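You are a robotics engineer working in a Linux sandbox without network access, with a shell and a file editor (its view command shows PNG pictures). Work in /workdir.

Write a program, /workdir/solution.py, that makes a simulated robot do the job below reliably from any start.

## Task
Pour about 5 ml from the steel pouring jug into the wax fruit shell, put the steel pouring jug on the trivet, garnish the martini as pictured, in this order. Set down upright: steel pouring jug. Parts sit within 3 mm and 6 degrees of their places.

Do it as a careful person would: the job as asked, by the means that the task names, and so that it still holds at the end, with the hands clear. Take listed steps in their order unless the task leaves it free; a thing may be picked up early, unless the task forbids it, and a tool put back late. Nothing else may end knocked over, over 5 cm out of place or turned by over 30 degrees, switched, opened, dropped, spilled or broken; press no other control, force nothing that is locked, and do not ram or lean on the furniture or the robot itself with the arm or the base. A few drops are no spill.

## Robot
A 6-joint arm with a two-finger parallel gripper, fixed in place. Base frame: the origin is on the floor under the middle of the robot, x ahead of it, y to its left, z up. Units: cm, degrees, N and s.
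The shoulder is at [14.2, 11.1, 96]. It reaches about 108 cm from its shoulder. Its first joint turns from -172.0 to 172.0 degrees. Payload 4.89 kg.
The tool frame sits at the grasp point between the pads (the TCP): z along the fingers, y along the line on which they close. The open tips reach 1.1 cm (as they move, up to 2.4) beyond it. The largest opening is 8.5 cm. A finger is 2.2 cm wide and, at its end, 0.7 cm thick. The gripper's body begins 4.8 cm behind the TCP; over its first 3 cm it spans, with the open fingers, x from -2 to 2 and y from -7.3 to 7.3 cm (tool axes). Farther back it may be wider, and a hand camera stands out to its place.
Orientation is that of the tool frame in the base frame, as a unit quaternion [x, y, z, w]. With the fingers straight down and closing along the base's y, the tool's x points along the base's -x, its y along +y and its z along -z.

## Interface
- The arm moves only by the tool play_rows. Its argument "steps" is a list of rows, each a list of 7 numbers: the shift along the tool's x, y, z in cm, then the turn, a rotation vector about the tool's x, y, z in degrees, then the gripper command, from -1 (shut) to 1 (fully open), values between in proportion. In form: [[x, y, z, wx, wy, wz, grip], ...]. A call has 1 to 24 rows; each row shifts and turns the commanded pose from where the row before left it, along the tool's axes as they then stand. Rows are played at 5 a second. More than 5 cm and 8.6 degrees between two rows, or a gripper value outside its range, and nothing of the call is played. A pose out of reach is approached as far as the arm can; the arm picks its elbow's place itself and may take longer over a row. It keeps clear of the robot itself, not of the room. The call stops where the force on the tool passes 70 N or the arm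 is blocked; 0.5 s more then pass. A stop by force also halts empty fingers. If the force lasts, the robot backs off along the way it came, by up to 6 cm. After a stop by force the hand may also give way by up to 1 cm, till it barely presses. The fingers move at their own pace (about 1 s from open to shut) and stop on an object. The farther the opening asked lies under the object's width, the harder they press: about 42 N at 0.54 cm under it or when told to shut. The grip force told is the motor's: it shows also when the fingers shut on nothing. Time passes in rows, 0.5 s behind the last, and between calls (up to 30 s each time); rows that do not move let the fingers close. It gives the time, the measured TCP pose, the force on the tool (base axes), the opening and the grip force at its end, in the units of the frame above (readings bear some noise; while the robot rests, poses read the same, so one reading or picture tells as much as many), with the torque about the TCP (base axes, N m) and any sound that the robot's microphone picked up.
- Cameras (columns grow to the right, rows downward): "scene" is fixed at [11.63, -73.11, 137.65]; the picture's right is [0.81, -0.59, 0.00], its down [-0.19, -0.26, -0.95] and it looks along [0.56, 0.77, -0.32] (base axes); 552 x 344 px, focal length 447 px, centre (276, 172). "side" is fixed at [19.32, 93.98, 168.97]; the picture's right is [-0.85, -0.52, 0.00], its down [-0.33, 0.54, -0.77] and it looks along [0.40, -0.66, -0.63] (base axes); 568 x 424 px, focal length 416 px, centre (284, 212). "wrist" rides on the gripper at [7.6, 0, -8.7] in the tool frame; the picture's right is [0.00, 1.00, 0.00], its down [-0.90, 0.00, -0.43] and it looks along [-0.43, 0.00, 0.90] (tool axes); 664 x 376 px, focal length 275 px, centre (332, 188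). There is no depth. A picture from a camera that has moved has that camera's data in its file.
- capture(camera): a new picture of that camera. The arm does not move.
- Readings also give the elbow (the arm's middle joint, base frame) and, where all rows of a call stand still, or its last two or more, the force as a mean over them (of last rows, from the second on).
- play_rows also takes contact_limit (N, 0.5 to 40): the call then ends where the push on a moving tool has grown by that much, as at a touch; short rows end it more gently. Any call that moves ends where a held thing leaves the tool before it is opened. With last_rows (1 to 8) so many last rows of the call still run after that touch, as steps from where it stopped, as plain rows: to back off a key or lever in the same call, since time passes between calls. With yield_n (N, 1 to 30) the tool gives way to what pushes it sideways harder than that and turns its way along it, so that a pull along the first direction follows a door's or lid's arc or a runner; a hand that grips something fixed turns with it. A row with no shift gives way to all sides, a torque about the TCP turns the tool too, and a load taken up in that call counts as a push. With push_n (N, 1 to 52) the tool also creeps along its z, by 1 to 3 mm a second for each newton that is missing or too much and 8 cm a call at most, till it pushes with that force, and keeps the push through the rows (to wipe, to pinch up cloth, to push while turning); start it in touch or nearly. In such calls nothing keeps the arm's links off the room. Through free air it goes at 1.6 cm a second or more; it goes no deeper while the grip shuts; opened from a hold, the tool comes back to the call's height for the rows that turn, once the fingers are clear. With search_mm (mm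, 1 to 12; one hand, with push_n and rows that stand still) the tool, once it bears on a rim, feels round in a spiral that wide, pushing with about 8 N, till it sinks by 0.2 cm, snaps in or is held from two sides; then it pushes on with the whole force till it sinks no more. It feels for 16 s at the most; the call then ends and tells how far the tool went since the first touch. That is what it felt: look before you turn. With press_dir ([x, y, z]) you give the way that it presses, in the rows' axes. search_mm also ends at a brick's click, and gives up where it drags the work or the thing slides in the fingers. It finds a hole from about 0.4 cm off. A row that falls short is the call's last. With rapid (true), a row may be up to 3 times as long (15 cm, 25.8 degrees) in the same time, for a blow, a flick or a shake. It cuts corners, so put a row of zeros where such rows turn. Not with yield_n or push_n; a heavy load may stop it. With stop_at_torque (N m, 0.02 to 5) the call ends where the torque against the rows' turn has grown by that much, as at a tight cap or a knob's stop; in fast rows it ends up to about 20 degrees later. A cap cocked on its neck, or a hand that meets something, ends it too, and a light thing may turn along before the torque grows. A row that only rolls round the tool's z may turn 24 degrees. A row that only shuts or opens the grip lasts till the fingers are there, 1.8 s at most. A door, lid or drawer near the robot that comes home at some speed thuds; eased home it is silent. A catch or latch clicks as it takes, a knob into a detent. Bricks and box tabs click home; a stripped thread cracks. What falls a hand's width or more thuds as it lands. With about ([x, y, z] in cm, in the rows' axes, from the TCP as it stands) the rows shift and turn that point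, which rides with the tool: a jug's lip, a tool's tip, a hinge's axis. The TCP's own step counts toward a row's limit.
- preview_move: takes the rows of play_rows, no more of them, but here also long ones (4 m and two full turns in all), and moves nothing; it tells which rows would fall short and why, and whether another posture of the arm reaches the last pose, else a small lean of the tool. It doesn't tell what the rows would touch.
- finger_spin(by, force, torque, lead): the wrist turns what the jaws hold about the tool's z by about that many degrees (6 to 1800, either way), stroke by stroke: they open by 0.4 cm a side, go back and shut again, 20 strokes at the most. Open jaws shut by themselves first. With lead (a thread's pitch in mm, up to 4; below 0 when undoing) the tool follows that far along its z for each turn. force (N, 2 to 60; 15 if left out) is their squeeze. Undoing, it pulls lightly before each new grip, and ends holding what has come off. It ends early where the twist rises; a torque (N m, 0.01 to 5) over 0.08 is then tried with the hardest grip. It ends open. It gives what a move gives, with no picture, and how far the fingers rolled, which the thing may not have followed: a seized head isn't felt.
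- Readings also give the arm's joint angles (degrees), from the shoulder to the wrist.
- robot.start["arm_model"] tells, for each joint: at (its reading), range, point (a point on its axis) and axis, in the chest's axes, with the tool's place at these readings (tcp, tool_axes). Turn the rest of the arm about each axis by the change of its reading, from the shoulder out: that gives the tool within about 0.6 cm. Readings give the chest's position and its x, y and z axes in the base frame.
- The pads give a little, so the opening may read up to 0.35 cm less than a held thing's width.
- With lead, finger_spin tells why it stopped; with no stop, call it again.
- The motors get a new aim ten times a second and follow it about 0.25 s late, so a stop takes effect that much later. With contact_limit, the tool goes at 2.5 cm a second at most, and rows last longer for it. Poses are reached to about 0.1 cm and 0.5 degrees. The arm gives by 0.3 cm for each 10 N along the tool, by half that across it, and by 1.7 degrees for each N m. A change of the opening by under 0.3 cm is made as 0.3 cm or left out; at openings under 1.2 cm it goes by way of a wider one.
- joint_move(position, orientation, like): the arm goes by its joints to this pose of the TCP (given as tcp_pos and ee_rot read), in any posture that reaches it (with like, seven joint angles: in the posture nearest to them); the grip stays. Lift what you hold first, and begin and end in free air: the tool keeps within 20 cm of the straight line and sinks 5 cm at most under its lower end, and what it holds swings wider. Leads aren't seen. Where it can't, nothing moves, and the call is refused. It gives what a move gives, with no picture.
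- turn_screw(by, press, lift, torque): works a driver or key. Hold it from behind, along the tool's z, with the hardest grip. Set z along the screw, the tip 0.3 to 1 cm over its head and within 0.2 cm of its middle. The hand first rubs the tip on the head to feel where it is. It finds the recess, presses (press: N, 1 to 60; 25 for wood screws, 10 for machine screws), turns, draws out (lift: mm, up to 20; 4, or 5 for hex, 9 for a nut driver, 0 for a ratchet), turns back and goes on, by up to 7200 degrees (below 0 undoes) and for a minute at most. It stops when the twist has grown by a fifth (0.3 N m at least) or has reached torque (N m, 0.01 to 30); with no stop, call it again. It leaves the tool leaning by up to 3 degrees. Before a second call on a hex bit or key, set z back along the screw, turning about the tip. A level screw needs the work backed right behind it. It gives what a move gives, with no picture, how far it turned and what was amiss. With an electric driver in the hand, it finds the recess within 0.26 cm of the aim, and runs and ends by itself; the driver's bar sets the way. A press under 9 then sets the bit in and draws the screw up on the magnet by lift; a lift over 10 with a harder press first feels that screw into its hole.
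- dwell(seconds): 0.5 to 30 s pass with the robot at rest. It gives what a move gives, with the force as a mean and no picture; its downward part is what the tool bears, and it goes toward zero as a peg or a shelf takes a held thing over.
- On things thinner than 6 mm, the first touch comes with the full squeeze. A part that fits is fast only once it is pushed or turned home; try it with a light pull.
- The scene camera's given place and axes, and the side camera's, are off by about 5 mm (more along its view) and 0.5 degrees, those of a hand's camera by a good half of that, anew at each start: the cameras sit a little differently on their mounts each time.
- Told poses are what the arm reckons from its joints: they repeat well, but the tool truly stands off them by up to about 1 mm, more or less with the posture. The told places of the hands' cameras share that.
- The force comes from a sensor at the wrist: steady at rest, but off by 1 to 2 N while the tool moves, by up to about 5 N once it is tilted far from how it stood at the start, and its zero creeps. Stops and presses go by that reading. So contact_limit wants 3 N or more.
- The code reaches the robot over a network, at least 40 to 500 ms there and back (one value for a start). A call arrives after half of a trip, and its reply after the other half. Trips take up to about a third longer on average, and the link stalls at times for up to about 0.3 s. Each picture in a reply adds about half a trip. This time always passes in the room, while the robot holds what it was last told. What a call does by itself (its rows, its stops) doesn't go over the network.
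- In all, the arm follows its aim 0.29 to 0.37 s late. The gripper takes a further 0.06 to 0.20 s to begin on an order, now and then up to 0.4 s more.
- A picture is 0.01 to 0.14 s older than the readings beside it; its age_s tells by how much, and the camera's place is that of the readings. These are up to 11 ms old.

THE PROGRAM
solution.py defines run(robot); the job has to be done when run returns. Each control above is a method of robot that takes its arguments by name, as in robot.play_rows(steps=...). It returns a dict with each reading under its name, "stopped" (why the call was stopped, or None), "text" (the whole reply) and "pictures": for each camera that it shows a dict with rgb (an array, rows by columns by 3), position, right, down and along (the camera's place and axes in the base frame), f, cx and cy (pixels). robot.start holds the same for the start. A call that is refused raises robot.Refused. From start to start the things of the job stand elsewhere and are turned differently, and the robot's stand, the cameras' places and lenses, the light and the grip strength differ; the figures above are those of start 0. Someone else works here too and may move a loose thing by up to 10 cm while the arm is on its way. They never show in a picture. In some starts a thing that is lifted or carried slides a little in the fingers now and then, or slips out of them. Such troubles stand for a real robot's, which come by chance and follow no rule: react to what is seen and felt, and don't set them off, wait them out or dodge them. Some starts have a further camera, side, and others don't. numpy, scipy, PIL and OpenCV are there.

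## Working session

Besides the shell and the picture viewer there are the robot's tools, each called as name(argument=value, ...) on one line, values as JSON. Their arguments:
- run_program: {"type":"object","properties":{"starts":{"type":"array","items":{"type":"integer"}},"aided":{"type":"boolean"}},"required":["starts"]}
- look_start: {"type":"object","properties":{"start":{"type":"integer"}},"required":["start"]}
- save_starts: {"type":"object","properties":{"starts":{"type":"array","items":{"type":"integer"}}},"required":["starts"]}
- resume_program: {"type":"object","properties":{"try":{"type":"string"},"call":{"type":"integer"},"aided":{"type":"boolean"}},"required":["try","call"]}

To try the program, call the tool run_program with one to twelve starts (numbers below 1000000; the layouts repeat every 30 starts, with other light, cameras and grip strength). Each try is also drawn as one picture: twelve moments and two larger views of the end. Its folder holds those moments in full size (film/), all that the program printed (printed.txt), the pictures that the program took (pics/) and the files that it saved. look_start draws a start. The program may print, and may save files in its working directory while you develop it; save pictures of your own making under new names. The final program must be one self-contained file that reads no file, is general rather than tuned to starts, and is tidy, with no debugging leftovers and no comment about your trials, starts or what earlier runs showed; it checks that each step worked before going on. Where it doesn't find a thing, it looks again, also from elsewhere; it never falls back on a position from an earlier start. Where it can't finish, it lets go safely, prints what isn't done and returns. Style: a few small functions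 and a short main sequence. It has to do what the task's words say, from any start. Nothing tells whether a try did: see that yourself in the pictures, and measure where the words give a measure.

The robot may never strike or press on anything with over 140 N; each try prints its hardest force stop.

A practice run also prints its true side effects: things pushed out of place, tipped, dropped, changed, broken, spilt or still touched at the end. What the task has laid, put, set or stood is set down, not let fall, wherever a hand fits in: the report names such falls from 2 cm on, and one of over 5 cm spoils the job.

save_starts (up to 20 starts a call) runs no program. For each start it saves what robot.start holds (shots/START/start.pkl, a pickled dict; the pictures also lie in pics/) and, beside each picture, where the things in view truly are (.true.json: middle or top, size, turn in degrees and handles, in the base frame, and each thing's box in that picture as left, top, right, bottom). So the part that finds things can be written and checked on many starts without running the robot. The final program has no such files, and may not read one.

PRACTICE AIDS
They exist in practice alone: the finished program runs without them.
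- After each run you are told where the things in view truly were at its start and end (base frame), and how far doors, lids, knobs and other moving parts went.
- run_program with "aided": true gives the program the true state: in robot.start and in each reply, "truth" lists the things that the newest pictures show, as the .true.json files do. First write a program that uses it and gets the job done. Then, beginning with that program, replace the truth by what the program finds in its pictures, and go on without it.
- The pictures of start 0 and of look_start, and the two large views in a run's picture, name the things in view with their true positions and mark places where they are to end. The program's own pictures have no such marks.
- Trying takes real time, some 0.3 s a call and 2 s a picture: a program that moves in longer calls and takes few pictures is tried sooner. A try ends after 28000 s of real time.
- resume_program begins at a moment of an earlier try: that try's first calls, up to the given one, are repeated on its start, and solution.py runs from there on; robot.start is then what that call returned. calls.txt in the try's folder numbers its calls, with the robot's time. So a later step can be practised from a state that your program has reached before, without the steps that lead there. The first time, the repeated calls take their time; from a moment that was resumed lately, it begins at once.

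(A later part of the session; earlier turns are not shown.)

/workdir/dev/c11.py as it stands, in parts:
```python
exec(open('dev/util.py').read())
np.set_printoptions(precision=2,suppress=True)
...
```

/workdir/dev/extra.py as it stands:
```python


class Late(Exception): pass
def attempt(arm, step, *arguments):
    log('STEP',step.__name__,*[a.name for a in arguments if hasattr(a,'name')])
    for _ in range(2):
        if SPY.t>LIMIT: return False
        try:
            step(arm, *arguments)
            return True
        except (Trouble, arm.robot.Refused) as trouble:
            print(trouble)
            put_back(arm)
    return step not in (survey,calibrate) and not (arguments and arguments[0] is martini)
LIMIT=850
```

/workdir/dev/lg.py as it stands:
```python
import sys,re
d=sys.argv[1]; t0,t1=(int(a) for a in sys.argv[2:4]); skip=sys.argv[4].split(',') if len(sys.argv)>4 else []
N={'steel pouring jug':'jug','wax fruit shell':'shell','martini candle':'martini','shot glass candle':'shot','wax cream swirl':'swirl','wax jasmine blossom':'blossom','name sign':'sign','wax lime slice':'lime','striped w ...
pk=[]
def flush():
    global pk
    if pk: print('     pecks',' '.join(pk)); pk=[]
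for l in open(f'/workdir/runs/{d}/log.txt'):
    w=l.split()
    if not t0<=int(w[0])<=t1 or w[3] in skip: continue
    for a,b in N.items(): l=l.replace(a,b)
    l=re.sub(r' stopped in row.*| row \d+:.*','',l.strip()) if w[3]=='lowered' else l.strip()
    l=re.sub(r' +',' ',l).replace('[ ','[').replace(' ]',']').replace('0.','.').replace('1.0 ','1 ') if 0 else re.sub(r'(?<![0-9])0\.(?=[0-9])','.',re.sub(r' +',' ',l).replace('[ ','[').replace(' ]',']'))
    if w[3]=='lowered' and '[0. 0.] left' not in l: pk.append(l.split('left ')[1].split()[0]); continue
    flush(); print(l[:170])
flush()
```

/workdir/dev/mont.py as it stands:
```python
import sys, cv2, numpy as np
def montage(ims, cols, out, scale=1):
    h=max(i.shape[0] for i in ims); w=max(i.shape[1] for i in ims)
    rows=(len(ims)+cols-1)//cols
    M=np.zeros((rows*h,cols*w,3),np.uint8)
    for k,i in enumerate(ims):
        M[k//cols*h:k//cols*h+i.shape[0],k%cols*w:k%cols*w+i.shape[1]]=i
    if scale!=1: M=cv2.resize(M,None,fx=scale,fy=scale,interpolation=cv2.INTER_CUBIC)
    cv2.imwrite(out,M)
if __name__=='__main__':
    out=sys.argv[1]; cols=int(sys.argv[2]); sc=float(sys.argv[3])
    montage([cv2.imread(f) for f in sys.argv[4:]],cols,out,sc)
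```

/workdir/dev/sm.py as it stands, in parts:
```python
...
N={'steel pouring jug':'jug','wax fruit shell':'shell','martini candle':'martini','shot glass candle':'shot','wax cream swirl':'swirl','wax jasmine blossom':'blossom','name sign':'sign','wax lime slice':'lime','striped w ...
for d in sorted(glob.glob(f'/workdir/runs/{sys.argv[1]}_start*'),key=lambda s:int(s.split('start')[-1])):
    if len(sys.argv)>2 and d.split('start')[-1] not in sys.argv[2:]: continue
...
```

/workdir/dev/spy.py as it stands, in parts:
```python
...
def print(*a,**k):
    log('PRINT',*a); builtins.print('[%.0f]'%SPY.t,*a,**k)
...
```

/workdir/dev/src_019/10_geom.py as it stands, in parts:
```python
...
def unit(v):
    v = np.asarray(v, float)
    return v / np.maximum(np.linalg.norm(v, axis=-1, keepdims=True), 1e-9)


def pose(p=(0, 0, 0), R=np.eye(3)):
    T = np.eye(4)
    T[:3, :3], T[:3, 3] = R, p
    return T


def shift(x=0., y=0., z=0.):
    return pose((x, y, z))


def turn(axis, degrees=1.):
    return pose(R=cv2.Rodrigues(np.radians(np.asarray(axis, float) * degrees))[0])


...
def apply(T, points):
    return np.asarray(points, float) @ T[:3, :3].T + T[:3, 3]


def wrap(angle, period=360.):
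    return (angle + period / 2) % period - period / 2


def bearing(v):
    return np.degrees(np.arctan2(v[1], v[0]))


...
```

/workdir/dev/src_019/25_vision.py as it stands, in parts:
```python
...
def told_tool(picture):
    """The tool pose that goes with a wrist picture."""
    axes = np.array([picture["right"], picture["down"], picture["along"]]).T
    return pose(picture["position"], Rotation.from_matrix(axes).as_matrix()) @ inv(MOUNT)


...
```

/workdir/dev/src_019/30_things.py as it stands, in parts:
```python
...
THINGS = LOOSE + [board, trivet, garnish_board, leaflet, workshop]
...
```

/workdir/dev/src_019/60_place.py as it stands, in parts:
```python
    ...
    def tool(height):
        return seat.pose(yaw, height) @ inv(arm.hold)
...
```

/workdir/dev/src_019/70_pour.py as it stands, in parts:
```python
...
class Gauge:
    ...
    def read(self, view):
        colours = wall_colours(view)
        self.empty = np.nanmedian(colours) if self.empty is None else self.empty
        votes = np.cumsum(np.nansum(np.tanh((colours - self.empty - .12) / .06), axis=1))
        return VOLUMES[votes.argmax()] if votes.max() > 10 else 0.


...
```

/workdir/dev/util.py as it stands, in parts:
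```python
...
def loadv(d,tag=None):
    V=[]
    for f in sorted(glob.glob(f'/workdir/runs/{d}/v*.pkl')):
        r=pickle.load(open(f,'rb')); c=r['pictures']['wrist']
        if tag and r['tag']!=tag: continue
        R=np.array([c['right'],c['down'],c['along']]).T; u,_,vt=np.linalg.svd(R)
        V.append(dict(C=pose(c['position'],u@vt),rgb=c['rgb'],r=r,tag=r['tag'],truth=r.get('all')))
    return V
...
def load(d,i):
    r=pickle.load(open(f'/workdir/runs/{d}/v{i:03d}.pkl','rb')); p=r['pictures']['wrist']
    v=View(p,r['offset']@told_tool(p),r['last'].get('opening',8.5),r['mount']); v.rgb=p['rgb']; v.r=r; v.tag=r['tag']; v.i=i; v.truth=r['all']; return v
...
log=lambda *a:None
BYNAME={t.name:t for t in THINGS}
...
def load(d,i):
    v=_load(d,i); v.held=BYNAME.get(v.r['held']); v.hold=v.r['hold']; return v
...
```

```bash
cd /workdir && sed -i "s/    if w\[3\]=='lowered' and '\[0. 0.\] left' not in l/    if w[3]=='lowered' and '[0. 0.] left' not in l/" dev/lg.py && python dev/lg.py 019_start2 80 1100 sweep,nod,lip,lifted,plan; grep -h calibrated runs/019_start*/log.txt
```

```text
86 v16 c32 inspect jug .60 [.07 -.01 0.] .00
86 v16 c32 STEP calibrate
95 v19 c38 inspect board .65 [-.05 -.04 0.] .00
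117 v25 c51 calibrated .54 [.35 -.07 -.24 .01 .21 .13]
117 v25 c51 STEP pour
126 v28 c57 inspect trivet .85 [.04 -.04 0.] .00
132 v31 c63 inspect shell .52 [0. -.17 0.] .00
139 v34 c69 inspect jug .60 [.07 -0. 0.] .00
147 v37 c76 refit jug .68 [-.04 .01 0. 0. -0. .08] 3
152 v37 c78 gripped jug [-.04 -.04 .03 .07 -0. .15] .67 43.10 [.1 .6 1.1]
154 v38 c80 hold jug .72 [.07 -.11 .12 -.08 -.06 .94]
161 v39 c83 hold jug .71 [-.1 -.15 -.21 .02 1.28 -.52]
226 v57 c121 STEP park_jug
226 v58 c122 hold jug .71 [-.08 -.09 0. .35 1.94 -.77]
236 v60 c127 hold jug .74 [-.06 -.01 -.05 .65 -.05 -1.36]
242 v60 c129 lowered jug [0. 0.] left .16 [-.01 .02] [-.2 .4 -.5] [-.08 0. -.02]
250 v64 c138 inspect jug .50 [-.06 .05 -.19] .00
250 v64 c138 seated jug [.03 .13 0.] .00 -.80
250 v64 c138 STEP stand_up shot
250 v64 c138 STEP stand_up swirl
250 v64 c138 STEP assemble martini
261 v67 c144 inspect martini .66 [.02 .07 0.] .00
267 v69 c149 refit martini .25 [.04 -.1 0. 0. -0. 0.] 2
272 v69 c151 gripped martini [.04 .08 .02 .19 .09 -.02] .77 42.70 [2. -.7 1.4]
274 v70 c153 hold martini .65 [-.12 -.01 -.01 -.09 -.32 .14]
294 v73 c163 hold martini .73 [.01 .01 .01 -.04 .11 .04]
294 v73 c163 refit board .41 [0. -.11 0. -0. 0. 0.] 3
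299 v73 c165 lowered martini [0. 0.] left .66 [.04 -.01] [-.8 2.6 -1.] [-.45 -.29 .07]
     pecks .58 .67 .65 .69 .69 .66 .11
348 v77 c195 inspect martini .67 [.03 -.07 -.11] .00
348 v77 c195 refit board .66 [.12 .11 0. 0. -0. -0.] 3
348 v77 c195 seated martini [-.1 .25 -0.] .00 -.77
348 v77 c195 STEP assemble shot
354 v80 c201 inspect shot .27 [-.04 -.02 -0.] .03
368 v86 c213 inspect shot .50 [-0. -0. -0.] .38
375 v89 c220 refit shot .51 [.01 -.03 0. -.04 -.03 -0.] 3
379 v89 c222 gripped shot [0. -.01 -0. .02 -.17 .17] 4.25 33.60 [0. -1. 1.2]
390 v92 c230 refit board .74 [-.2 .03 0. 0. -0. -0.] 2
396 v92 c232 lowered shot [0. 0.] left -.00 [-.02 -.01] [.9 -.8 .9] [.07 .02 0.]
404 v96 c241 inspect shot .42 [.05 -.1 0.] .11
404 v96 c241 refit board .73 [.04 -0. 0. -0. -0. -0.] 3
404 v96 c241 seated shot [.04 .06 -0.] .11 7.35
404 v96 c241 STEP assemble swirl
410 v99 c247 inspect swirl .57 [-.02 -.05 0.] .00
416 v101 c252 refit swirl .81 [.05 -.02 0. 0. -0. .89] 2
420 v101 c254 gripped swirl [-.02 -.01 -.01 -.08 -.09 -.2] 3.17 27.90 [.2 -.5 1.]
431 v105 c264 refit shot .48 [-.06 0. 0. 0. 0. -0.] 3
440 v105 c267 lowered swirl [0. 0.] left .09 [0. -.02] [-.2 0. 1.3] [0. -.07 0.]
448 v109 c276 inspect swirl .50 [-.04 .14 -.09] .00
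448 v109 c276 refit shot .41 [-.07 -.01 0. 0. -0. 0.] 3
448 v109 c276 seated swirl [.03 .12 -0.] .11 1.60
448 v109 c276 STEP assemble blossom
455 v112 c282 inspect blossom .56 [.06 -0. -0.] 2.47
469 v115 c289 refit blossom .63 [.03 -.01 -.01 -1.02 .69 .06] 3
473 v115 c291 gripped blossom [.07 0. -.01 .21 .18 .13] 3.55 32.50 [-2.2 1. 1.3]
482 v118 c298 refit board .72 [-.13 .02 0. 0. 0. -0.] 2
486 v118 c300 lowered blossom [0. 0.] left 1.09 [.03 -.07] [.6 -1.1 1.2] [.03 0. .07]
     pecks 1.21 1.18 1.18 1.18 1.13 1.05 1.20 1.17 1.19 1.20 1.19 1.19 1.18 1.17 1.18 1.11 1.00 1.12 1.18 1.17 1.18 1.20 1.19 1.18 1.17 1.17 1.18 1.19 1.18 1.19 1.18 1.11 1.17 1.15
710 v118 c402 PRINT the blossom does not go in
736 v122 c416 inspect blossom .65 [-.29 -.1 -0.] 2.57
750 v125 c423 refit blossom .66 [.12 -.04 .01 -.15 -1.24 -1.62] 3
754 v125 c425 gripped blossom [.01 -.03 -.02 -.09 .31 .15] 3.55 39.80 [-1. 1.2 1.5]
762 v128 c432 refit board .82 [.14 -.06 0. -0. -0. 0.] 2
769 v128 c434 lowered blossom [0. 0.] left -.02 [-.04 -.02] [.4 1.6 1.5] [-.12 -.05 -.04]
776 v132 c443 inspect blossom .57 [-.03 .07 .02] .80
776 v132 c443 refit board .82 [-.06 -0. 0. 0. -0. 0.] 3
776 v132 c443 seated blossom [.07 -.05 -0.] .80 -.71
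776 v132 c443 STEP assemble sign
784 v135 c449 inspect sign .79 [.06 -.05 -0.] .57
790 v137 c454 refit sign .85 [-.06 -.02 0. -.21 .04 .31] 2
794 v137 c456 gripped sign [.01 -.03 -.05 .12 -.01 .31] .29 37.70 [-2.8 1.4 1.3]
804 v140 c464 refit board .71 [.13 .04 0. 0. -0. -0.] 2
810 v140 c466 lowered sign [0. 0.] left .44 [-.02 .08] [-1.1 .6 1.] [-.25 -.29 -.11]
     pecks .89 .89 .89 .91 .86 .82 .89 .87 .91 .93 .88 .88 .91 .89 .89 .88 .91 .90 .90 .90 .90 .90 .90 .89 .91 .88 .87 .91 .87 .92 .87 .89 .92 .88
1013 v140 c568 PRINT the sign does not go in
1035 v141 c576 STEP clear_away
1035 v141 c576 PRINT Not done: placing the sign, placing the straw, placing the lime, placing the shell
 107 v25 c51 calibrated 0.70 [-0.08  0.05  0.14 -0.19 -0.21  0.06]
 119 v25 c51 calibrated 0.64 [-0.16  0.05  0.32 -0.09  0.1   0.2 ]
 111 v25 c51 calibrated 0.44 [-0.33 -0.05  0.68  0.52 -0.11  0.04]
 140 v34 c70 calibrated 0.50 [-0.33 -0.05  0.68  0.47 -0.04  0.05]
 168 v34 c69 calibrated 0.59 [ 0.29  0.02 -0.65 -0.05  0.18  0.01]
 123 v25 c51 calibrated 0.62 [ 0.46 -0.21 -0.48  0.16  0.08 -0.11]
 126 v25 c51 calibrated 0.65 [ 0.28  0.05 -0.26  0.12  0.19  0.  ]
 117 v25 c51 calibrated 0.54 [ 0.35 -0.07 -0.24  0.01  0.21  0.13]
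 232 v40 c81 calibrated 0.62 [-0.25 -0.31 -0.05  0.13  0.09  0.1 ]
 171 v31 c63 calibrated 0.54 [ 0.08  0.16  0.41 -0.16 -0.1  -0.08]
 123 v25 c51 calibrated 0.57 [-0.08  0.   -0.13  0.36 -0.06 -0.  ]
 173 v34 c69 calibrated 0.62 [-0.31  0.12 -0.14  0.11 -0.07 -0.23]
 128 v25 c51 calibrated 0.54 [-0.17  0.23  0.22  0.04 -0.16  0.18]
```

```bash
cd /workdir && python dev/lg.py 019_start0 555 1100 sweep,nod,lip,lifted,plan; python dev/lg.py 019_start14 600 1100 sweep,nod,lip,lifted,plan; grep -A1 -h "STOP" runs/019_start1[34]/log.txt | cut -c1-300
```

```text
560 v144 c366 inspect straw .53 [.02 -.03 -.02] .28
560 v144 c366 refit martini .76 [-0. .06 0. 0. 0. 0.] 3
560 v144 c366 seated straw [-.07 -.06 -0.] .28 -5.18
560 v144 c366 STEP assemble lime
566 v147 c372 inspect lime .64 [.03 .19 -0.] .17
573 v149 c377 refit lime .66 [.05 -.01 0. -.16 0. -.15] 2
577 v149 c379 gripped lime [.02 0. .02 -.03 .31 -.17] .59 40.60 [-.3 -1. 1.]
590 v153 c390 refit martini .75 [.01 .01 -0. -0. 0. -0.] 3
596 v153 c392 lowered lime [0. 0.] left -.00 [-.02 -.02] [-.7 -.3 .6] [.05 -.06 .02]
605 v157 c401 inspect lime .63 [-.03 .03 -0.] 1.20
605 v157 c401 refit martini .70 [-.01 0. 0. -0. -0. -0.] 3
605 v157 c401 seated lime [-.02 -.01 -0.] 1.20 .02
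605 v157 c401 STEP assemble shell
611 v160 c407 inspect shell .78 [-.01 -.01 -0.] .00
617 v163 c414 refit shell .90 [0. -0. 0. -0. -0. .16] 3
621 v163 c416 gripped shell [-.02 .05 -.02 .09 -.07 .01] 4.25 40.90 [-.8 .2 2.3]
633 v166 c423 refit martini .80 [-.02 -.02 0. -0. 0. -0.] 2
639 v166 c425 lowered shell [0. 0.] left .23 [-.03 -.09] [-.1 .3 1.4] [-.02 -.01 .01]
     pecks .30 .33 .32 .28 .24 .22 .37 .45 .44 .44 .44 .38 .25 .23 .25 .28 .36 .34 .47 .47 .54 .52 .51 .51 .51 .50 .27 .25 .25 .26 .43 .41 .53 .24 .49
839 v166 c530 PRINT the shell does not go in
861 v167 c539 STEP clear_away
861 v167 c539 PRINT Not done: placing the shell
606 v144 c346 inspect blossom .57 [-.01 .14 -.13] 3.30
606 v144 c346 refit board .63 [-.05 -.05 0. -0. -0. 0.] 3
606 v144 c346 seated blossom [.06 .29 -.01] 3.30 2.09
606 v144 c346 STEP assemble sign
616 v147 c352 inspect sign .92 [-.05 -.08 -0.] .34
624 v150 c359 refit sign .62 [.03 .03 -0. -.05 -.04 -.07] 3
628 v150 c361 gripped sign [-.01 -.01 -.01 -.02 .12 -.02] .29 25.90 [-1.1 -.2 .6]
629 v150 c362 STOP stopped in row 5: the held thing left the tool; the commanded pose is now the measured one None .00 24.80
629 v150 c362 PRINT the sign did not come up
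638 v153 c370 inspect sign .79 [.05 -.88 0.] .54
645 v156 c377 refit sign .62 [.03 .02 0. -.15 -.03 -.11] 3
649 v156 c379 gripped sign [.04 -.02 .01 .22 .1 -.12] .29 26.30 [-.7 -.6 .5]
666 v159 c388 refit board .41 [.17 -0. 0. 0. -0. -0.] 2
670 v159 c390 lowered sign [0. 0.] left .86 [-.06 .04] [.2 2.5 1.9] [-.36 -.02 .07]
     pecks 1.77 1.83
688 v159 c399 lowered sign [0. 0.] left 1.63 [-.08 .08] [.7 1.9 1.1] [-.29 .07 .08]
     pecks .85
704 v163 c411 inspect sign .91 [-0. .01 -.85] .35
704 v163 c411 refit board .44 [-.08 -.02 0. 0. -0. -0.] 3
704 v163 c411 seated sign [-.07 -.01 -0.] .35 .22
704 v163 c411 STEP assemble straw
712 v166 c417 inspect straw .48 [-.03 -.19 0.] 1.62
718 v168 c422 refit straw .34 [-.05 .02 0. .16 .23 -0.] 2
721 v168 c424 gripped straw [.02 .01 -.05 -.06 .16 .14] .56 29.10 [.3 -.4 .1]
730 v172 c432 refit martini .72 [-.05 -.03 -0. 0. -0. -0.] 3
734 v172 c434 lowered straw [0. 0.] left 1.90 [.07 -.01] [-.7 0. 1.4] [.02 -.12 .01]
     pecks 1.91 1.91 1.90 .02
778 v176 c456 inspect straw .42 [.13 .29 -.02] .93
778 v176 c456 refit martini .72 [-.01 .17 0. -0. -0. 0.] 3
778 v176 c456 seated straw [-.25 -.08 -0.] .93 5.64
778 v176 c456 STEP assemble lime
784 v179 c462 inspect lime .67 [.02 -.01 -0.] .69
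792 v182 c469 refit lime .80 [.01 -0. -0. -.15 0. -1.65] 3
796 v182 c471 gripped lime [-.01 -.01 .01 -.08 -.02 .18] .59 29.60 [0. .1 .4]
809 v186 c482 refit martini .76 [-.02 .01 0. -0. 0. 0.] 3
815 v186 c484 lowered lime [0. 0.] left .05 [0. -.02] [.2 .1 .8] [-.01 .04 .02]
824 v190 c493 inspect lime .56 [.02 -.07 -.05] .22
824 v190 c493 refit martini .72 [.01 -.06 0. -0. -0. 0.] 3
824 v190 c493 seated lime [.05 -.09 -0.] .22 .77
824 v190 c493 STEP assemble shell
830 v193 c499 inspect shell .67 [.02 .05 0.] .00
838 v196 c506 refit shell .79 [-.01 .01 0. 0. 0. 1.05] 3
842 v196 c508 gripped shell [.06 .02 .04 .03 .25 .01] 4.25 18.20 [-.3 -.6 .4]
860 v200 c519 refit martini .57 [-.02 .02 -0. -0. 0. -0.] 3
866 v200 c521 lowered shell [0. 0.] left .23 [.02 -.02] [.2 .3 1.1] [.01 .03 -.02]
     pecks .24 .23 .28 .33 .26 .28 .30 .35 .30 .31 .32 .40 .44 .41 .40 .24 .25 .56 .42 .40 .43 .46 .42 .47 .49 .47 .55
1032 v200 c605 lowered shell [0. 0.] left .23 [.01 -.08] [-.1 .5 1.] [-.04 0. -.03]
1041 v204 c614 inspect shell .42 [-.02 -0. -.23] .00
1041 v204 c614 refit martini .49 [.06 -.01 0. -0. -0. 0.] 3
1041 v204 c614 seated shell [.02 -.03 0.] .00 -166.60
1041 v204 c614 STEP clear_away
1041 v204 c614 PRINT Done.
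 644 v126 c379 STOP stopped in row 4: the held thing left the tool; the commanded pose is now the measured one None 2.66 0.10
 644 v126 c379 PRINT the wax cream swirl did not come up
--
 629 v150 c362 STOP stopped in row 5: the held thing left the tool; the commanded pose is now the measured one None 0.00 24.80
 629 v150 c362 PRINT the name sign did not come up
```

```bash
cd /workdir && cat > dev/e1.py <<'E'
exec(open('dev/util.py').read())
np.set_printoptions(precision=2,suppress=True)
import re
rows=[]
for d in sorted(glob.glob(f'runs/{sys.argv[1]}_start*')):
    L=[l.split() for l in open(d+'/log.txt')]; R=open(d+'/log.txt').read().split('\n')
    seen={}
    for w,l in zip(L,R):
        if w[3]=='lowered': seen.setdefault(int(w[1][1:]),[]).append(l)
    for i,ls in seen.items():
        r=pickle.load(open(f'{d}/v{i:03d}.pkl','rb')); th=BYNAME[r['held']]
        if th is jug or 'stand_up' in r['tag']: continue
        n=pickle.load(open(f'{d}/v{i+1:03d}.pkl','rb')); tool=r['offset']@told_tool(r['pictures']['wrist'])
        T={x['name']:x for x in r.get('truth',[])}; base=th.seat.base; tb=r['all'][base.name]
        Pb=pose(tb['centre'])@turn(Z,tb['yaw'])@shift(z=-tb['size'][2]/2); Bb=n['poses'][base.name]
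        eb=((Bb-Pb)@th.seat.mouth)[:3,3]
        P=tool@n['hold']; t=T.get(th.name); eh=apply(P,[0,0,t['size'][2]/2])-t['centre'] if t else np.full(3,np.nan)
        ax=unit(tool[:2,1]); F=np.array([[ax[1],-ax[0]],ax])
        off=np.array(re.search(r'\[(.*?)\]',ls[-1]).group(1).split(),float)
        rows.append((THINGS.index(th),'%-4s %-6s v%d n%d base %s z%.2f yaw %.1f hold %s z%.2f tilt %s | got %s'%(d[14:],th.name.split()[-2][:5],i,len(ls),F@eb[:2],eb[2],wrap(bearing(Bb[:,0])-tb['yaw']),F@eh[:2],eh[2],t and t['tilt'],F@off if len(ls)<35 else '-')))
for _,s in sorted(rows,key=lambda r:r[0]): print(re.sub(r'\b0\.','.',re.sub(' +',' ',s)).replace('[ ','['))
E
python dev/e1.py 019
```

```text
0 marti v75 n1 base [-.07 -.08] z0.00 yaw -.5 hold [-.09 -.06] z0.14 tilt 1 | got [. .]
13 marti v92 n22 base [. .04] z0.00 yaw .3 hold [-.04 .06] z0.04 tilt 2 | got [.48 .12]
13 marti v103 n3 base [.02 .05] z0.00 yaw .3 hold [-.03 .04] z0.70 tilt 1 | got [.08 -.14]
14 marti v90 n3 base [.03 .15] z0.00 yaw -.1 hold [-.23 .12] z0.11 tilt 0 | got [-.02 .16]
14 marti v101 n2 base [.02 .14] z0.00 yaw -.1 hold [-.02 .06] z0.11 tilt 1 | got [.1 .12]
15 marti v90 n7 base [-.01 -.13] z0.00 yaw .3 hold [-.13 .03] z0.11 tilt 1 | got [.12 .11]
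17 marti v83 n1 base [.01 -.06] z0.00 yaw -.1 hold [.05 -.03] z-.01 tilt 1 | got [. .]
17 marti v94 n11 base [.01 .1 ] z0.00 yaw -.1 hold [-.03 -. ] z0.08 tilt 1 | got [.21 -.25]
2 marti v73 n8 base [.07 .11] z0.00 yaw -.3 hold [-.02 -.03] z0.13 tilt 1 | got [-.2 -.25]
26 marti v107 n2 base [.08 -.04] z0.00 yaw .4 hold [-.02 -.02] z0.12 tilt 1 | got [-.04 .15]
5 marti v136 n8 base [-.15 -.03] z-.00 yaw .2 hold [-.14 -.02] z-.01 tilt 1 | got [.28 .15]
9 marti v79 n8 base [-.05 -.08] z0.00 yaw .6 hold [-.1 -.02] z0.10 tilt 0 | got [-.11 .3 ]
9 marti v90 n2 base [.07 .03] z0.00 yaw .6 hold [-.06 -.07] z0.09 tilt 1 | got [.09 -.13]
9 marti v101 n3 base [.04 -.13] z0.00 yaw -.4 hold [-.07 .03] z0.10 tilt 1 | got [.15 -.07]
0 glass v89 n7 base [.11 -.07] z0.00 yaw -.5 hold [-.05 -.03] z0.02 tilt 0 | got [-.13 .1 ]
13 glass v116 n5 base [.05 .03] z0.00 yaw .3 hold [.02 .03] z-.01 tilt 0 | got [. .16]
14 glass v114 n1 base [-.13 -. ] z0.00 yaw -.1 hold [-.15 .03] z-.21 tilt 0 | got [. .]
15 glass v102 n35 base [-.04 .02] z0.00 yaw -.7 hold [-.06 .01] z0.07 tilt 0 | got -
17 glass v107 n1 base [-.03 .14] z0.00 yaw -.1 hold [-.09 -.02] z-.01 tilt 0 | got [. .]
2 glass v92 n1 base [.06 .02] z0.00 yaw -.3 hold [.04 .06] z-.00 tilt 0 | got [. .]
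26 glass v121 n1 base [-.01 -.02] z0.00 yaw .4 hold [-.09 -.02] z0.04 tilt 0 | got [. .]
5 glass v149 n1 base [-.03 .01] z-.00 yaw .2 hold [-. .05] z-.28 tilt 0 | got [. .]
9 glass v114 n7 base [.04 .1 ] z0.00 yaw -.4 hold [.02 -.01] z-.03 tilt 0 | got [-.1 -.12]
0 cream v102 n1 base [-.07 -.1 ] z0.00 yaw 40.0 hold [.02 .01] z0.03 tilt 1 | got [. .]
13 cream v171 n1 base [. -.01] z0.00 yaw 98.0 hold [.1 -.06] z-.04 tilt 0 | got [. .]
14 cream v127 n1 base [.05 -.03] z0.00 yaw 82.0 hold [.12 -.07] z-.01 tilt 0 | got [. .]
15 cream v115 n1 base [.01 .02] z-.00 yaw -107.0 hold [-.01 .03] z-.01 tilt 0 | got [. .]
17 cream v120 n1 base [-.08 .08] z0.00 yaw 122.0 hold [-.06 .01] z-.02 tilt 0 | got [. .]
2 cream v105 n1 base [-.07 .04] z0.00 yaw -54.0 hold [.08 -.05] z-.02 tilt 0 | got [. .]
26 cream v135 n1 base [-.02 -.05] z-.00 yaw 140.0 hold [.04 -.05] z-.03 tilt 0 | got [. .]
5 cream v163 n1 base [-.03 -. ] z0.00 yaw -147.0 hold [.08 .02] z-.07 tilt 0 | got [. .]
9 cream v128 n1 base [-.05 .02] z-.00 yaw -55.0 hold [.02 .06] z0.02 tilt 0 | got [. .]
0 jasmi v116 n1 base [-.07 .05] z0.00 yaw -.5 hold [-.08 -.01] z0.06 tilt 0 | got [. .]
13 jasmi v185 n35 base [-.04 .02] z0.00 yaw .3 hold [.11 -.27] z-.08 tilt 13 | got -
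14 jasmi v140 n1 base [.17 -.03] z0.00 yaw -.1 hold [.01 -.11] z0.11 tilt 5 | got [. .]
15 jasmi v127 n1 base [.02 -.02] z0.00 yaw -.7 hold [-.02 -.06] z0.17 tilt 1 | got [. .]
17 jasmi v134 n35 base [-.11 .09] z0.00 yaw -.1 hold [.08 .05] z0.02 tilt 1 | got -
2 jasmi v118 n35 base [-.01 .17] z0.00 yaw -.3 hold [.01 .03] z-.03 tilt 2 | got -
2 jasmi v128 n1 base [-.05 .05] z0.00 yaw -.3 hold [-.09 -.01] z-.04 tilt 2 | got [. .]
26 jasmi v149 n3 base [-.05 -.06] z0.00 yaw .4 hold [.03 -.02] z0.10 tilt 1 | got [.14 .08]
5 jasmi v176 n8 base [-.11 .08] z-.00 yaw .2 hold [.03 .05] z-.15 tilt 1 | got [.27 -.17]
9 jasmi v141 n7 base [-.08 .02] z0.00 yaw -.4 hold [-.07 -.03] z0.06 tilt 4 | got [.15 -.07]
0 name v128 n1 base [.02 -.14] z0.00 yaw -.5 hold [.02 .03] z-.01 tilt 1 | got [. .]
14 name v159 n5 base [.09 .11] z0.00 yaw -.1 hold [.09 .1 ] z0.74 tilt 1 | got [-.16 -.02]
15 name v140 n1 base [-. -.04] z0.00 yaw -.7 hold [-.02 -.07] z0.09 tilt 0 | got [. .]
2 name v140 n35 base [-.05 .07] z0.00 yaw -.3 hold [-.13 -.04] z-.15 tilt 0 | got -
26 name v161 n36 base [-.1 -.04] z0.00 yaw .4 hold [-.07 -. ] z0.50 tilt 1 | got -
5 name v188 n1 base [-.1 . ] z-.00 yaw .2 hold [-.09 .04] z-.07 tilt 1 | got [. .]
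9 name v153 n7 base [-.05 .03] z0.00 yaw .6 hold [.04 -. ] z0.04 tilt 0 | got [.15 .05]
0 wax v140 n1 base [-.05 .01] z0.05 yaw -.8 hold [-.12 -.05] z0.07 tilt 1 | got [. .]
14 wax v172 n5 base [-.05 -.01] z0.05 yaw -.6 hold [. -.03] z-.00 tilt 2 | got [.09 -.13]
15 wax v154 n1 base [-.03 . ] z0.05 yaw .7 hold [-.06 . ] z0.02 tilt 0 | got [. .]
9 wax v167 n1 base [.06 .06] z0.05 yaw -1.3 hold [-.08 .01] z-.02 tilt 1 | got [. .]
0 lime v153 n1 base [.07 .01] z0.05 yaw -1.8 hold [-.03 -.01] z0.02 tilt 1 | got [. .]
14 lime v186 n1 base [.23 .12] z0.05 yaw -3.6 hold [. .06] z0.03 tilt 1 | got [. .]
0 fruit v166 n36 base [-.01 -.11] z0.05 yaw -1.8 hold [-.03 .05] z-.02 tilt 0 | got -
14 fruit v200 n29 base [.02 -. ] z0.05 yaw -2.6 hold [.19 -.09] z-.00 tilt 0 | got [. .]
```

```bash
cd /workdir && python dev/lg.py 019_start15 336 700 sweep,nod,lip,lifted,plan,STEP; python dev/lg.py 019_start13 322 620 sweep,nod,lip,lifted,plan,STEP;  python dev/lg.py 019_start17 328 920 sweep,nod,lip,lifted,plan,STEP | grep -v "inspect\|refit"; python dev/lg.py 019_start9 290 850 sweep,nod,lip,lifted,plan,STEP,inspect,refit,gripped,hold
```

```text
346 v83 c182 inspect martini .70 [.02 .04 -0.] .00
359 v86 c189 refit martini .30 [.16 -.02 0. 0. -0. -0.] 3
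364 v86 c191 gripped martini [.07 .09 .02 .16 -.06 -.05] .76 28.90 [-1.6 -1.3 .1]
366 v87 c193 hold martini .73 [-.11 -.01 -.01 .03 -.75 -.04]
384 v90 c202 hold martini .63 [.01 -.01 -.01 .08 .14 -.11]
384 v90 c202 refit board .49 [.05 .09 0. 0. -0. 0.] 3
390 v90 c204 lowered martini [0. 0.] left .52 [.03 -.04] [-.1 -.3 -2.1] [.1 -.03 0.]
     pecks .60 .62 .61 .51 .47 .20
439 v94 c231 inspect martini .74 [.05 .05 -.2] .00
439 v94 c231 refit board .73 [.01 -.15 -0. -0. 0. 0.] 3
439 v94 c231 seated martini [-.13 .09 0.] .00 2.39
446 v97 c237 inspect shot .51 [.1 0. 0.] .20
453 v99 c242 refit shot .56 [.05 .02 -0. .02 .01 -0.] 2
458 v99 c244 gripped shot [.05 .06 -0. -.06 -.1 .08] 4.24 17.00 [-1.6 .2 2.2]
465 v102 c250 refit board .63 [-.11 .04 0. -0. -0. 0.] 2
471 v102 c252 lowered shot [0. 0.] left .51 [-.03 .01] [-1.2 -.2 -1.] [.03 -.15 -.01]
     pecks .54 .56 .56 .62 .66 .64 .72 .71 .50 .53 .41 .50 .52 .51 .51 .50 .50 .51 .51 .52 .52 .51 .52 .51 .50 .51 .52 .51 .50 .48 .49 .50 .49 -.05
694 v106 c363 inspect shot .41 [-.51 .22 .05] .39
694 v106 c363 refit board .58 [-.01 -0. 0. 0. -0. -0.] 3
694 v106 c363 seated shot [.08 -.02 -0.] .39 -3.32
331 v85 c190 inspect martini .48 [.09 .15 -0.] .00
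345 v88 c197 refit martini .24 [-.12 .02 0. -0. 0. 0.] 3
350 v88 c199 gripped martini [-.06 .08 -.04 -.07 .01 -.03] .78 42.70 [-.9 0. -4.4]
352 v89 c201 hold martini .53 [-.06 -0. -.03 -.1 -1.51 .14]
364 v92 c209 hold martini .61 [0. .01 -.04 .13 -.14 -.18]
364 v92 c209 refit board .60 [-.02 .03 0. 0. -0. 0.] 3
370 v92 c211 lowered martini [0. 0.] left .53 [-.04 .04] [-1.1 .1 -6.6] [.2 -.49 -.06]
     pecks .44 .48 .56 .53 .68 .68 .65 .59 .58 .73 .69 .70 .70 .67 .70 .71 .72 .74 .69 .53 .34
504 v96 c283 inspect martini .52 [-.26 -.13 -.34] .00
504 v96 c283 refit board .40 [.01 -.06 -0. -0. 0. -0.] 3
504 v96 c283 seated martini [-.07 .25 -0.] .00 4.11
513 v99 c290 refit martini .34 [.23 -.19 0. 0. 0. 0.] 3
518 v99 c292 gripped martini [.03 -.01 -.01 -.12 -.1 .14] .78 42.70 [-.6 -1.5 -5.4]
520 v100 c294 hold martini .59 [-.09 0. -0. -.09 -.45 .16]
526 v103 c300 hold martini .45 [-0. .01 -.02 .04 .08 -.09]
526 v103 c300 refit board .32 [.01 .01 0. 0. 0. 0.] 3
530 v103 c302 lowered martini [0. 0.] left 1.20 [.06 0.] [-1. -1.2 -4.6] [.51 .18 -.26]
     pecks 1.21 .74
554 v107 c317 inspect martini .51 [.08 -.05 -.75] .00
554 v107 c317 refit board .42 [-.02 -.03 -0. -0. -0. -0.] 3
554 v107 c317 seated martini [.07 .25 -0.] .00 -.61
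560 v110 c323 inspect shot .40 [.29 .02 -0.] .16
567 v113 c330 refit shot .47 [-.14 -.04 -0. 0. -.02 0.] 3
571 v113 c332 gripped shot [.03 -.01 .02 -.04 .09 .05] 4.25 32.20 [-1.2 0. -.5]
581 v116 c340 refit board .56 [-.01 .02 -0. 0. -0. -0.] 2
586 v116 c342 lowered shot [0. 0.] left .53 [.05 .01] [-.7 -.5 -.2] [.02 -.05 .03]
     pecks .58 .55 .59 .14
620 v120 c363 inspect shot .38 [.2 .05 -.14] .06
620 v120 c363 refit board .49 [.02 .02 -0. 0. -0. -0.] 3
620 v120 c363 seated shot [.07 .04 -0.] .06 -1.32
360 v79 c178 gripped martini [-.1 -.04 .02 -.05 -.01 -.25] .76 39.30 [-.2 -.5 .2]
362 v80 c180 hold martini .26 [.03 0. .01 -.01 -1.29 .01] .71 [.36 -0. .06 .07 -.52 -.13]
384 v83 c189 hold martini .71 [.01 -0. -.07 -.09 .29 .15]
391 v83 c191 lowered martini [0. 0.] left .08 [.03 .1] [.9 .5 .8] [-.01 .27 -.15]
405 v87 c200 seated martini [.04 .15 0.] .00 169.77
422 v90 c209 gripped martini [0. .05 .02 -.09 .05 .01] .76 39.70 [.9 1.4 -.1]
424 v91 c211 hold martini .66 [-.11 -.01 -.02 -.02 -.61 .04]
444 v94 c219 hold martini .73 [.03 0. -.02 -.13 .13 .23]
450 v94 c221 lowered martini [0. 0.] left .63 [.02 .01] [.4 .2 -.7] [-.13 -.27 .17]
     pecks .63 .56 .44 .67 .63 .61 .63 .57 .53 .14
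526 v98 c260 seated martini [.05 .31 0.] .00 .90
546 v104 c275 gripped shot [-.02 -.02 -.04 -.01 -.08 .18] 4.24 30.60 [-.2 -.7 .6]
559 v107 c283 lowered shot [0. 0.] left .03 [.06 -.01] [.4 -.4 .9] [.09 .04 0.]
569 v111 c292 seated shot [.04 .01 -0.] .05 -4.92
593 v117 c307 gripped swirl [-.05 .04 -.04 -.06 .1 -.32] 3.20 22.70 [.2 .1 .8]
613 v120 c316 lowered swirl [0. 0.] left .11 [.04 -.01] [.1 -.2 1.] [.06 0. 0.]
622 v124 c325 seated swirl [-.08 .01 0.] .05 1.47
649 v130 c340 gripped blossom [.02 0. -.02 .07 -.06 -.06] 3.44 23.20 [.6 -1.3 1.3]
670 v134 c352 lowered blossom [0. 0.] left 1.11 [.02 .07] [.5 0. 1.6] [.13 -.04 .05]
     pecks 1.20 .97 1.03 1.20 1.19 1.20 1.20 1.11 1.11 1.03 1.19 1.17 1.19 1.19 1.20 1.17 1.20 1.18 1.20 1.19 1.19 1.19 1.20 1.21 1.19 1.21 1.21 1.19 1.19 1.20 1.19 1.17 1.20 1.20
915 v134 c454 PRINT the blossom does not go in
294 v70 c149 seated jug [.01 .16 0.] .00 1.38
352 v79 c176 lowered martini [0. 0.] left .58 [.04 -.03] [4. -3.3 .4] [.1 .25 -.59]
     pecks .57 .50 .61 .59 .63 .61 .13
405 v83 c206 seated martini [0. .29 0.] .00 -147.97
443 v90 c226 lowered martini [0. 0.] left .59 [-.06 -.05] [-3.9 -.5 -2.7] [.07 -.26 -.35]
     pecks .09
461 v94 c238 seated martini [.13 .07 0.] .00 -6.50
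491 v101 c257 lowered martini [0. 0.] left .49 [.02 .01] [-3.1 -.7 .3] [.03 -.23 -.43]
     pecks .36 .17
516 v105 c272 seated martini [.12 .28 0.] .00 .13
553 v114 c297 lowered shot [0. 0.] left .50 [.05 -.01] [.2 -.3 -1.4] [.05 .01 .02]
     pecks .55 .72 .71 .61 .56 .04
602 v118 c324 seated shot [.09 .03 -0.] .33 4.43
646 v128 c352 lowered swirl [0. 0.] left .10 [-.01 -0.] [-.1 -.2 1.1] [.05 -.06 .02]
654 v132 c361 seated swirl [-.08 .13 -0.] .33 -.88
699 v141 c386 lowered blossom [0. 0.] left 1.14 [.04 -.01] [.2 -2. -.6] [.03 -.17 .08]
     pecks 1.22 1.22 1.21 1.23 .70 .03
758 v145 c415 seated blossom [.02 .03 -.02] 6.26 2.71
793 v153 c438 lowered sign [0. 0.] left .87 [-.08 -.03] [-.9 -.6 -.6] [.08 -.19 -.05]
     pecks 1.02 1.01 1.00 .99 .86 .01
843 v157 c465 seated sign [-.05 -.02 -0.] .50 .19
```

```bash
cd /workdir && wc -l src/*.py dev/spy.py dev/extra.py && cat src/10_geom.py src/20_arm.py
```

```text
  102 src/10_geom.py
  110 src/20_arm.py
  186 src/25_vision.py
  195 src/30_things.py
  141 src/40_hand.py
  164 src/50_find.py
  194 src/60_place.py
  110 src/70_pour.py
   30 src/80_main.py
   33 dev/spy.py
   15 dev/extra.py
 1280 total
import contextlib
import copy
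import functools
import itertools
from dataclasses import dataclass

import cv2
import numpy as np
from scipy import ndimage, optimize
from scipy.spatial.transform import Rotation

# ---------------------------------------------------------------- geometry (cm, degrees, 4 x 4 poses)

X, Y, Z = np.eye(3)


def unit(v):
    v = np.asarray(v, float)
    return v / np.maximum(np.linalg.norm(v, axis=-1, keepdims=True), 1e-9)


def pose(p=(0, 0, 0), R=np.eye(3)):
    T = np.eye(4)
    T[:3, :3], T[:3, 3] = R, p
    return T


def shift(x=0., y=0., z=0.):
    return pose((x, y, z))


def turn(axis, degrees=1.):
    return pose(R=cv2.Rodrigues(np.radians(np.asarray(axis, float) * degrees))[0])


def nudge(step):
    """The pose of a shift followed by a rotation vector."""
    return pose(step[:3]) @ turn(step[3:6])


def step_of(T):
    return np.r_[T[:3, 3], Rotation.from_matrix(T[:3, :3]).as_rotvec(degrees=True)]


def inv(T):
    return pose(-T[:3, :3].T @ T[:3, 3], T[:3, :3].T)


def apply(T, points):
    return np.asarray(points, float) @ T[:3, :3].T + T[:3, 3]


def wrap(angle, period=360.):
    return (angle + period / 2) % period - period / 2


def bearing(v):
    return np.degrees(np.arctan2(v[1], v[0]))


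def tilt_of(T):
    return np.degrees(np.arccos(np.clip(T[2, 2], -1, 1)))


def ring(radius, z=0., centre=(0, 0), n=48):
    a = np.linspace(0, 2 * np.pi, n, endpoint=False)
    return np.c_[centre[0] + radius * np.cos(a), centre[1] + radius * np.sin(a), np.full(n, z)]


def lathe(*profile, n=32):
    """Rings of the given (radius, z)."""
    return np.vstack([ring(radius, z, n=n) for radius, z in profile])


def block(xs, ys, zs):
    return np.array(list(itertools.product(xs, ys, zs)), float)


def balls(a, b, radius, end_radius=None):
    """A row of spheres (x, y, z, r) from a to b."""
    n = int(np.linalg.norm(np.subtract(b, a)) / max(radius, .5)) + 2
    return np.linspace([*a, radius], [*b, end_radius or radius], n)


def carried(T, spheres):
    return np.c_[apply(T, spheres[:, :3]), spheres[:, 3]]


def line(A, B, pace=1., extra_turn=0., eased=False):
    """Poses from A to B, one for each row; the turn about the vertical may go the other way round."""
    q = Rotation.from_matrix((B @ inv(A))[:3, :3]).as_quat()
    spin = wrap(2 * np.degrees(np.arctan2(q[2], q[3]))) + extra_turn
    rest = step_of(inv(turn(Z, spin) @ A) @ B)[3:]
    rows = max(np.linalg.norm((B - A)[:3, 3]) / 4.5, np.hypot(spin, np.linalg.norm(rest)) / 7.6) / pace
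    shares = np.linspace(0, 1, int(rows * (1.6 if eased else 1)) + 2)[1:]
    return [pose(A[:3, 3] + s * (B - A)[:3, 3], (turn(Z, spin * s) @ A @ turn(rest, s))[:3, :3])
            for s in (np.sin(shares * np.pi / 2) ** 2 if eased else shares)]


def apart(A, B):
    """The distance and the angle between two poses."""
    return np.linalg.norm(step_of(inv(A) @ B).reshape(2, 3), axis=1)


# ---------------------------------------------------------------- the arm's build

SHOULDER, UPPER_ARM, FOREARM, WRIST_SIDE, WRIST_STEP, HAND = np.array([6., 0, 96]), 42.5, 39.2, 13.4, 10., 24.2
JOINT_RANGE = np.array([[-160, -80, 16, -58, 16, -168], [160, 100, 152, 250, 164, 168]])
FULL_OPEN, TABLE = 8.5, 90.
FINGERS_DOWN = turn(Y, 180)


def joints(T):
    """The joint angles for a tool pose, elbow up; None if it is out of reach."""
    w = T[:3, 3] - HAND * T[:3, 2] - SHOULDER
    if np.hypot(w[0], w[1]) < 22:
        return None
    base = np.arctan2(w[1], w[0]) - np.arcsin(WRIST_SIDE / np.hypot(w[0], w[1]))
    c, s = np.cos(base), np.sin(base)
    x, z, w = np.array([T[:3, 0], T[:3, 2], w]) @ [[c, -s, 0], [s, c, 0], [0, 0, 1]]
    pitch = np.arctan2(-z[0], -z[2])
    u = np.array([np.cos(pitch), 0, -np.sin(pitch)])
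    j = w - WRIST_STEP * u
    c = (j[0] ** 2 + j[2] ** 2 - UPPER_ARM ** 2 - FOREARM ** 2) / (2 * UPPER_ARM * FOREARM)
    if abs(c) > 1:
        return None
    elbow = np.arccos(c)
    lift = np.arctan2(j[0], j[2]) - np.arctan2(FOREARM * np.sin(elbow), UPPER_ARM + FOREARM * c)
    roll = np.arctan2(np.linalg.det([x, u, z]), -x @ u)
    q = np.degrees([base, lift, elbow, lift + elbow - pitch, np.arccos(np.clip(z[1], -1, 1)), roll])
    return q if ((q > JOINT_RANGE[0]) & (q < JOINT_RANGE[1])).all() else None


def effort(A, B):
    """How far the joints turn between two tool poses, in whole turns."""
    a, b = joints(A), joints(B)
    return 1. if a is None or b is None else abs(a - b).max() / 360


def links(q):
    """The poses of the elbow and of the first wrist joint."""
    elbow = pose(SHOULDER) @ turn(Z, q[0]) @ turn(Y, q[1]) @ shift(z=UPPER_ARM) @ turn(Y, q[2])
    return elbow, elbow @ shift(z=FOREARM) @ turn(Y, -q[3])


def tip_reach(opening):
    """How far the finger tips lie beyond the TCP."""
    return np.sqrt(5.7 ** 2 - (opening / 2 - .6) ** 2) - 3.3


FOREARM_BALLS = balls((0, .7, 0), (0, .7, FOREARM), 6.5, 5.5)
WRIST_BALLS = np.vstack([balls((0, -1, 0), (0, WRIST_SIDE, 0), 5.5), balls((-3, WRIST_SIDE, 0), (WRIST_STEP, WRIST_SIDE, 0), 5.3)])
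BODY_BALLS = np.vstack([balls((0, 0, -12), (0, 0, -27), 4.4), balls((0, -2, -6.8), (0, 2, -6.8), 2.4),
                        balls((-4.4, 0, -9.9), (-4.4, 0, -11), 2.2), balls((4, 0, -12), (7, 0, -10.5), 1.2),
                        balls((8.2, -.6, -10.1), (8.2, .6, -10.1), 2.3)])


@functools.cache
def hand_balls(opening):
    tip, y = tip_reach(opening), opening / 2
    finger = np.vstack([balls((x, y + .38, tip - .38), (x, y + .55, tip - 3.6), .4, .58) for x in (-.7, .7)] +
                       [balls((x, y + 1.3, tip - 4.6), (x, y * .55 + 3.4, tip - 6.2), 1.3) for x in (-.8, .8)] +
                       [balls((0, y * .55 + 3.6, tip - 6.4), (0, y * .2 + 4.8, -8.6), 1.9)] +
                       [balls((x, y + .8, tip - 4.8), (x, 1.3, -7.5), 1.) for x in (-1, 1)])
    return np.vstack([BODY_BALLS, finger, finger * [1, -1, 1, 1]])


def slab(half_x, half_y, bottom, top, centre=(0, 0)):
    return [*centre, half_x, half_y, .01, .01, bottom, top]


def cone(bottom_radius, top_radius, bottom, top, centre=(0, 0)):
    return [*centre, 0, 0, bottom_radius, top_radius, bottom, top]


def skin(solids):
    """Points on slabs and cones, as spheres of no size."""
    rings = [(ring(r0 + s * (r1 - r0), z0 + s * (z1 - z0), n=16 if r1 > 1 else 5), a, b, x, y)
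             for x, y, a, b, r0, r1, z0, z1 in solids for s in np.linspace(0, 1, int((z1 - z0) / 2.5) + 2)]
    points = np.vstack([p + np.sign(p) * [a, b, 0] + [x, y, 0] for p, a, b, x, y in rings])
    return np.c_[points, np.zeros(len(points))]


class Space:
    """The table and the solids on it, given as (pose, solids) pairs."""

    def __init__(self, placed, table=TABLE):
        self.table = table
        frames = np.array([inv(T @ shift(*solid[:2])) for T, solids in placed for solid in solids]).reshape(-1, 4, 4)
        self.turns, self.shifts = frames[:, :3, :3], frames[:, :3, 3:]
        self.sizes = np.reshape([solid[2:] for _, solids in placed for solid in solids], (-1, 6)).T[:, :, None]

    def gap(self, spheres):
        x, y, z = (self.turns @ spheres[:, :3].T + self.shifts).transpose(1, 0, 2)
        a, b, r0, r1, z0, z1 = self.sizes
        level, flare = z.clip(z0, z1), (r1 - r0) / (z1 - z0)
        side = (np.hypot((abs(x) - a).clip(0), (abs(y) - b).clip(0)) - r0 - flare * (level - z0)) / np.hypot(1, flare)
        distance = np.hypot(side.clip(0), z - level).min(0, initial=99)
        return (np.minimum(distance, spheres[:, 2] - self.table) - spheres[:, 3]).min()

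    def room(self, T, opening, load=np.zeros((0, 4))):
        """How clear of the solids the arm and its load are at a tool pose; -9 if the robot can't take it."""
        q = joints(T)
        if q is None:
            return -9.
        elbow, wrist = links(q)
        hand = carried(T, np.vstack([hand_balls(round(opening, 1)), load]))
        x, y, z = apply(inv(elbow), hand[:, :3]).T
        from_forearm = (np.sqrt(x ** 2 + y ** 2 + (z - z.clip(0, FOREARM)) ** 2) - hand[:, 3]).min()
        if from_forearm < 5.5 or apply(elbow, WRIST_SIDE * Y)[0] < -12:
            return -9.
        return self.gap(np.vstack([carried(elbow, FOREARM_BALLS), carried(wrist, WRIST_BALLS), hand]))
```

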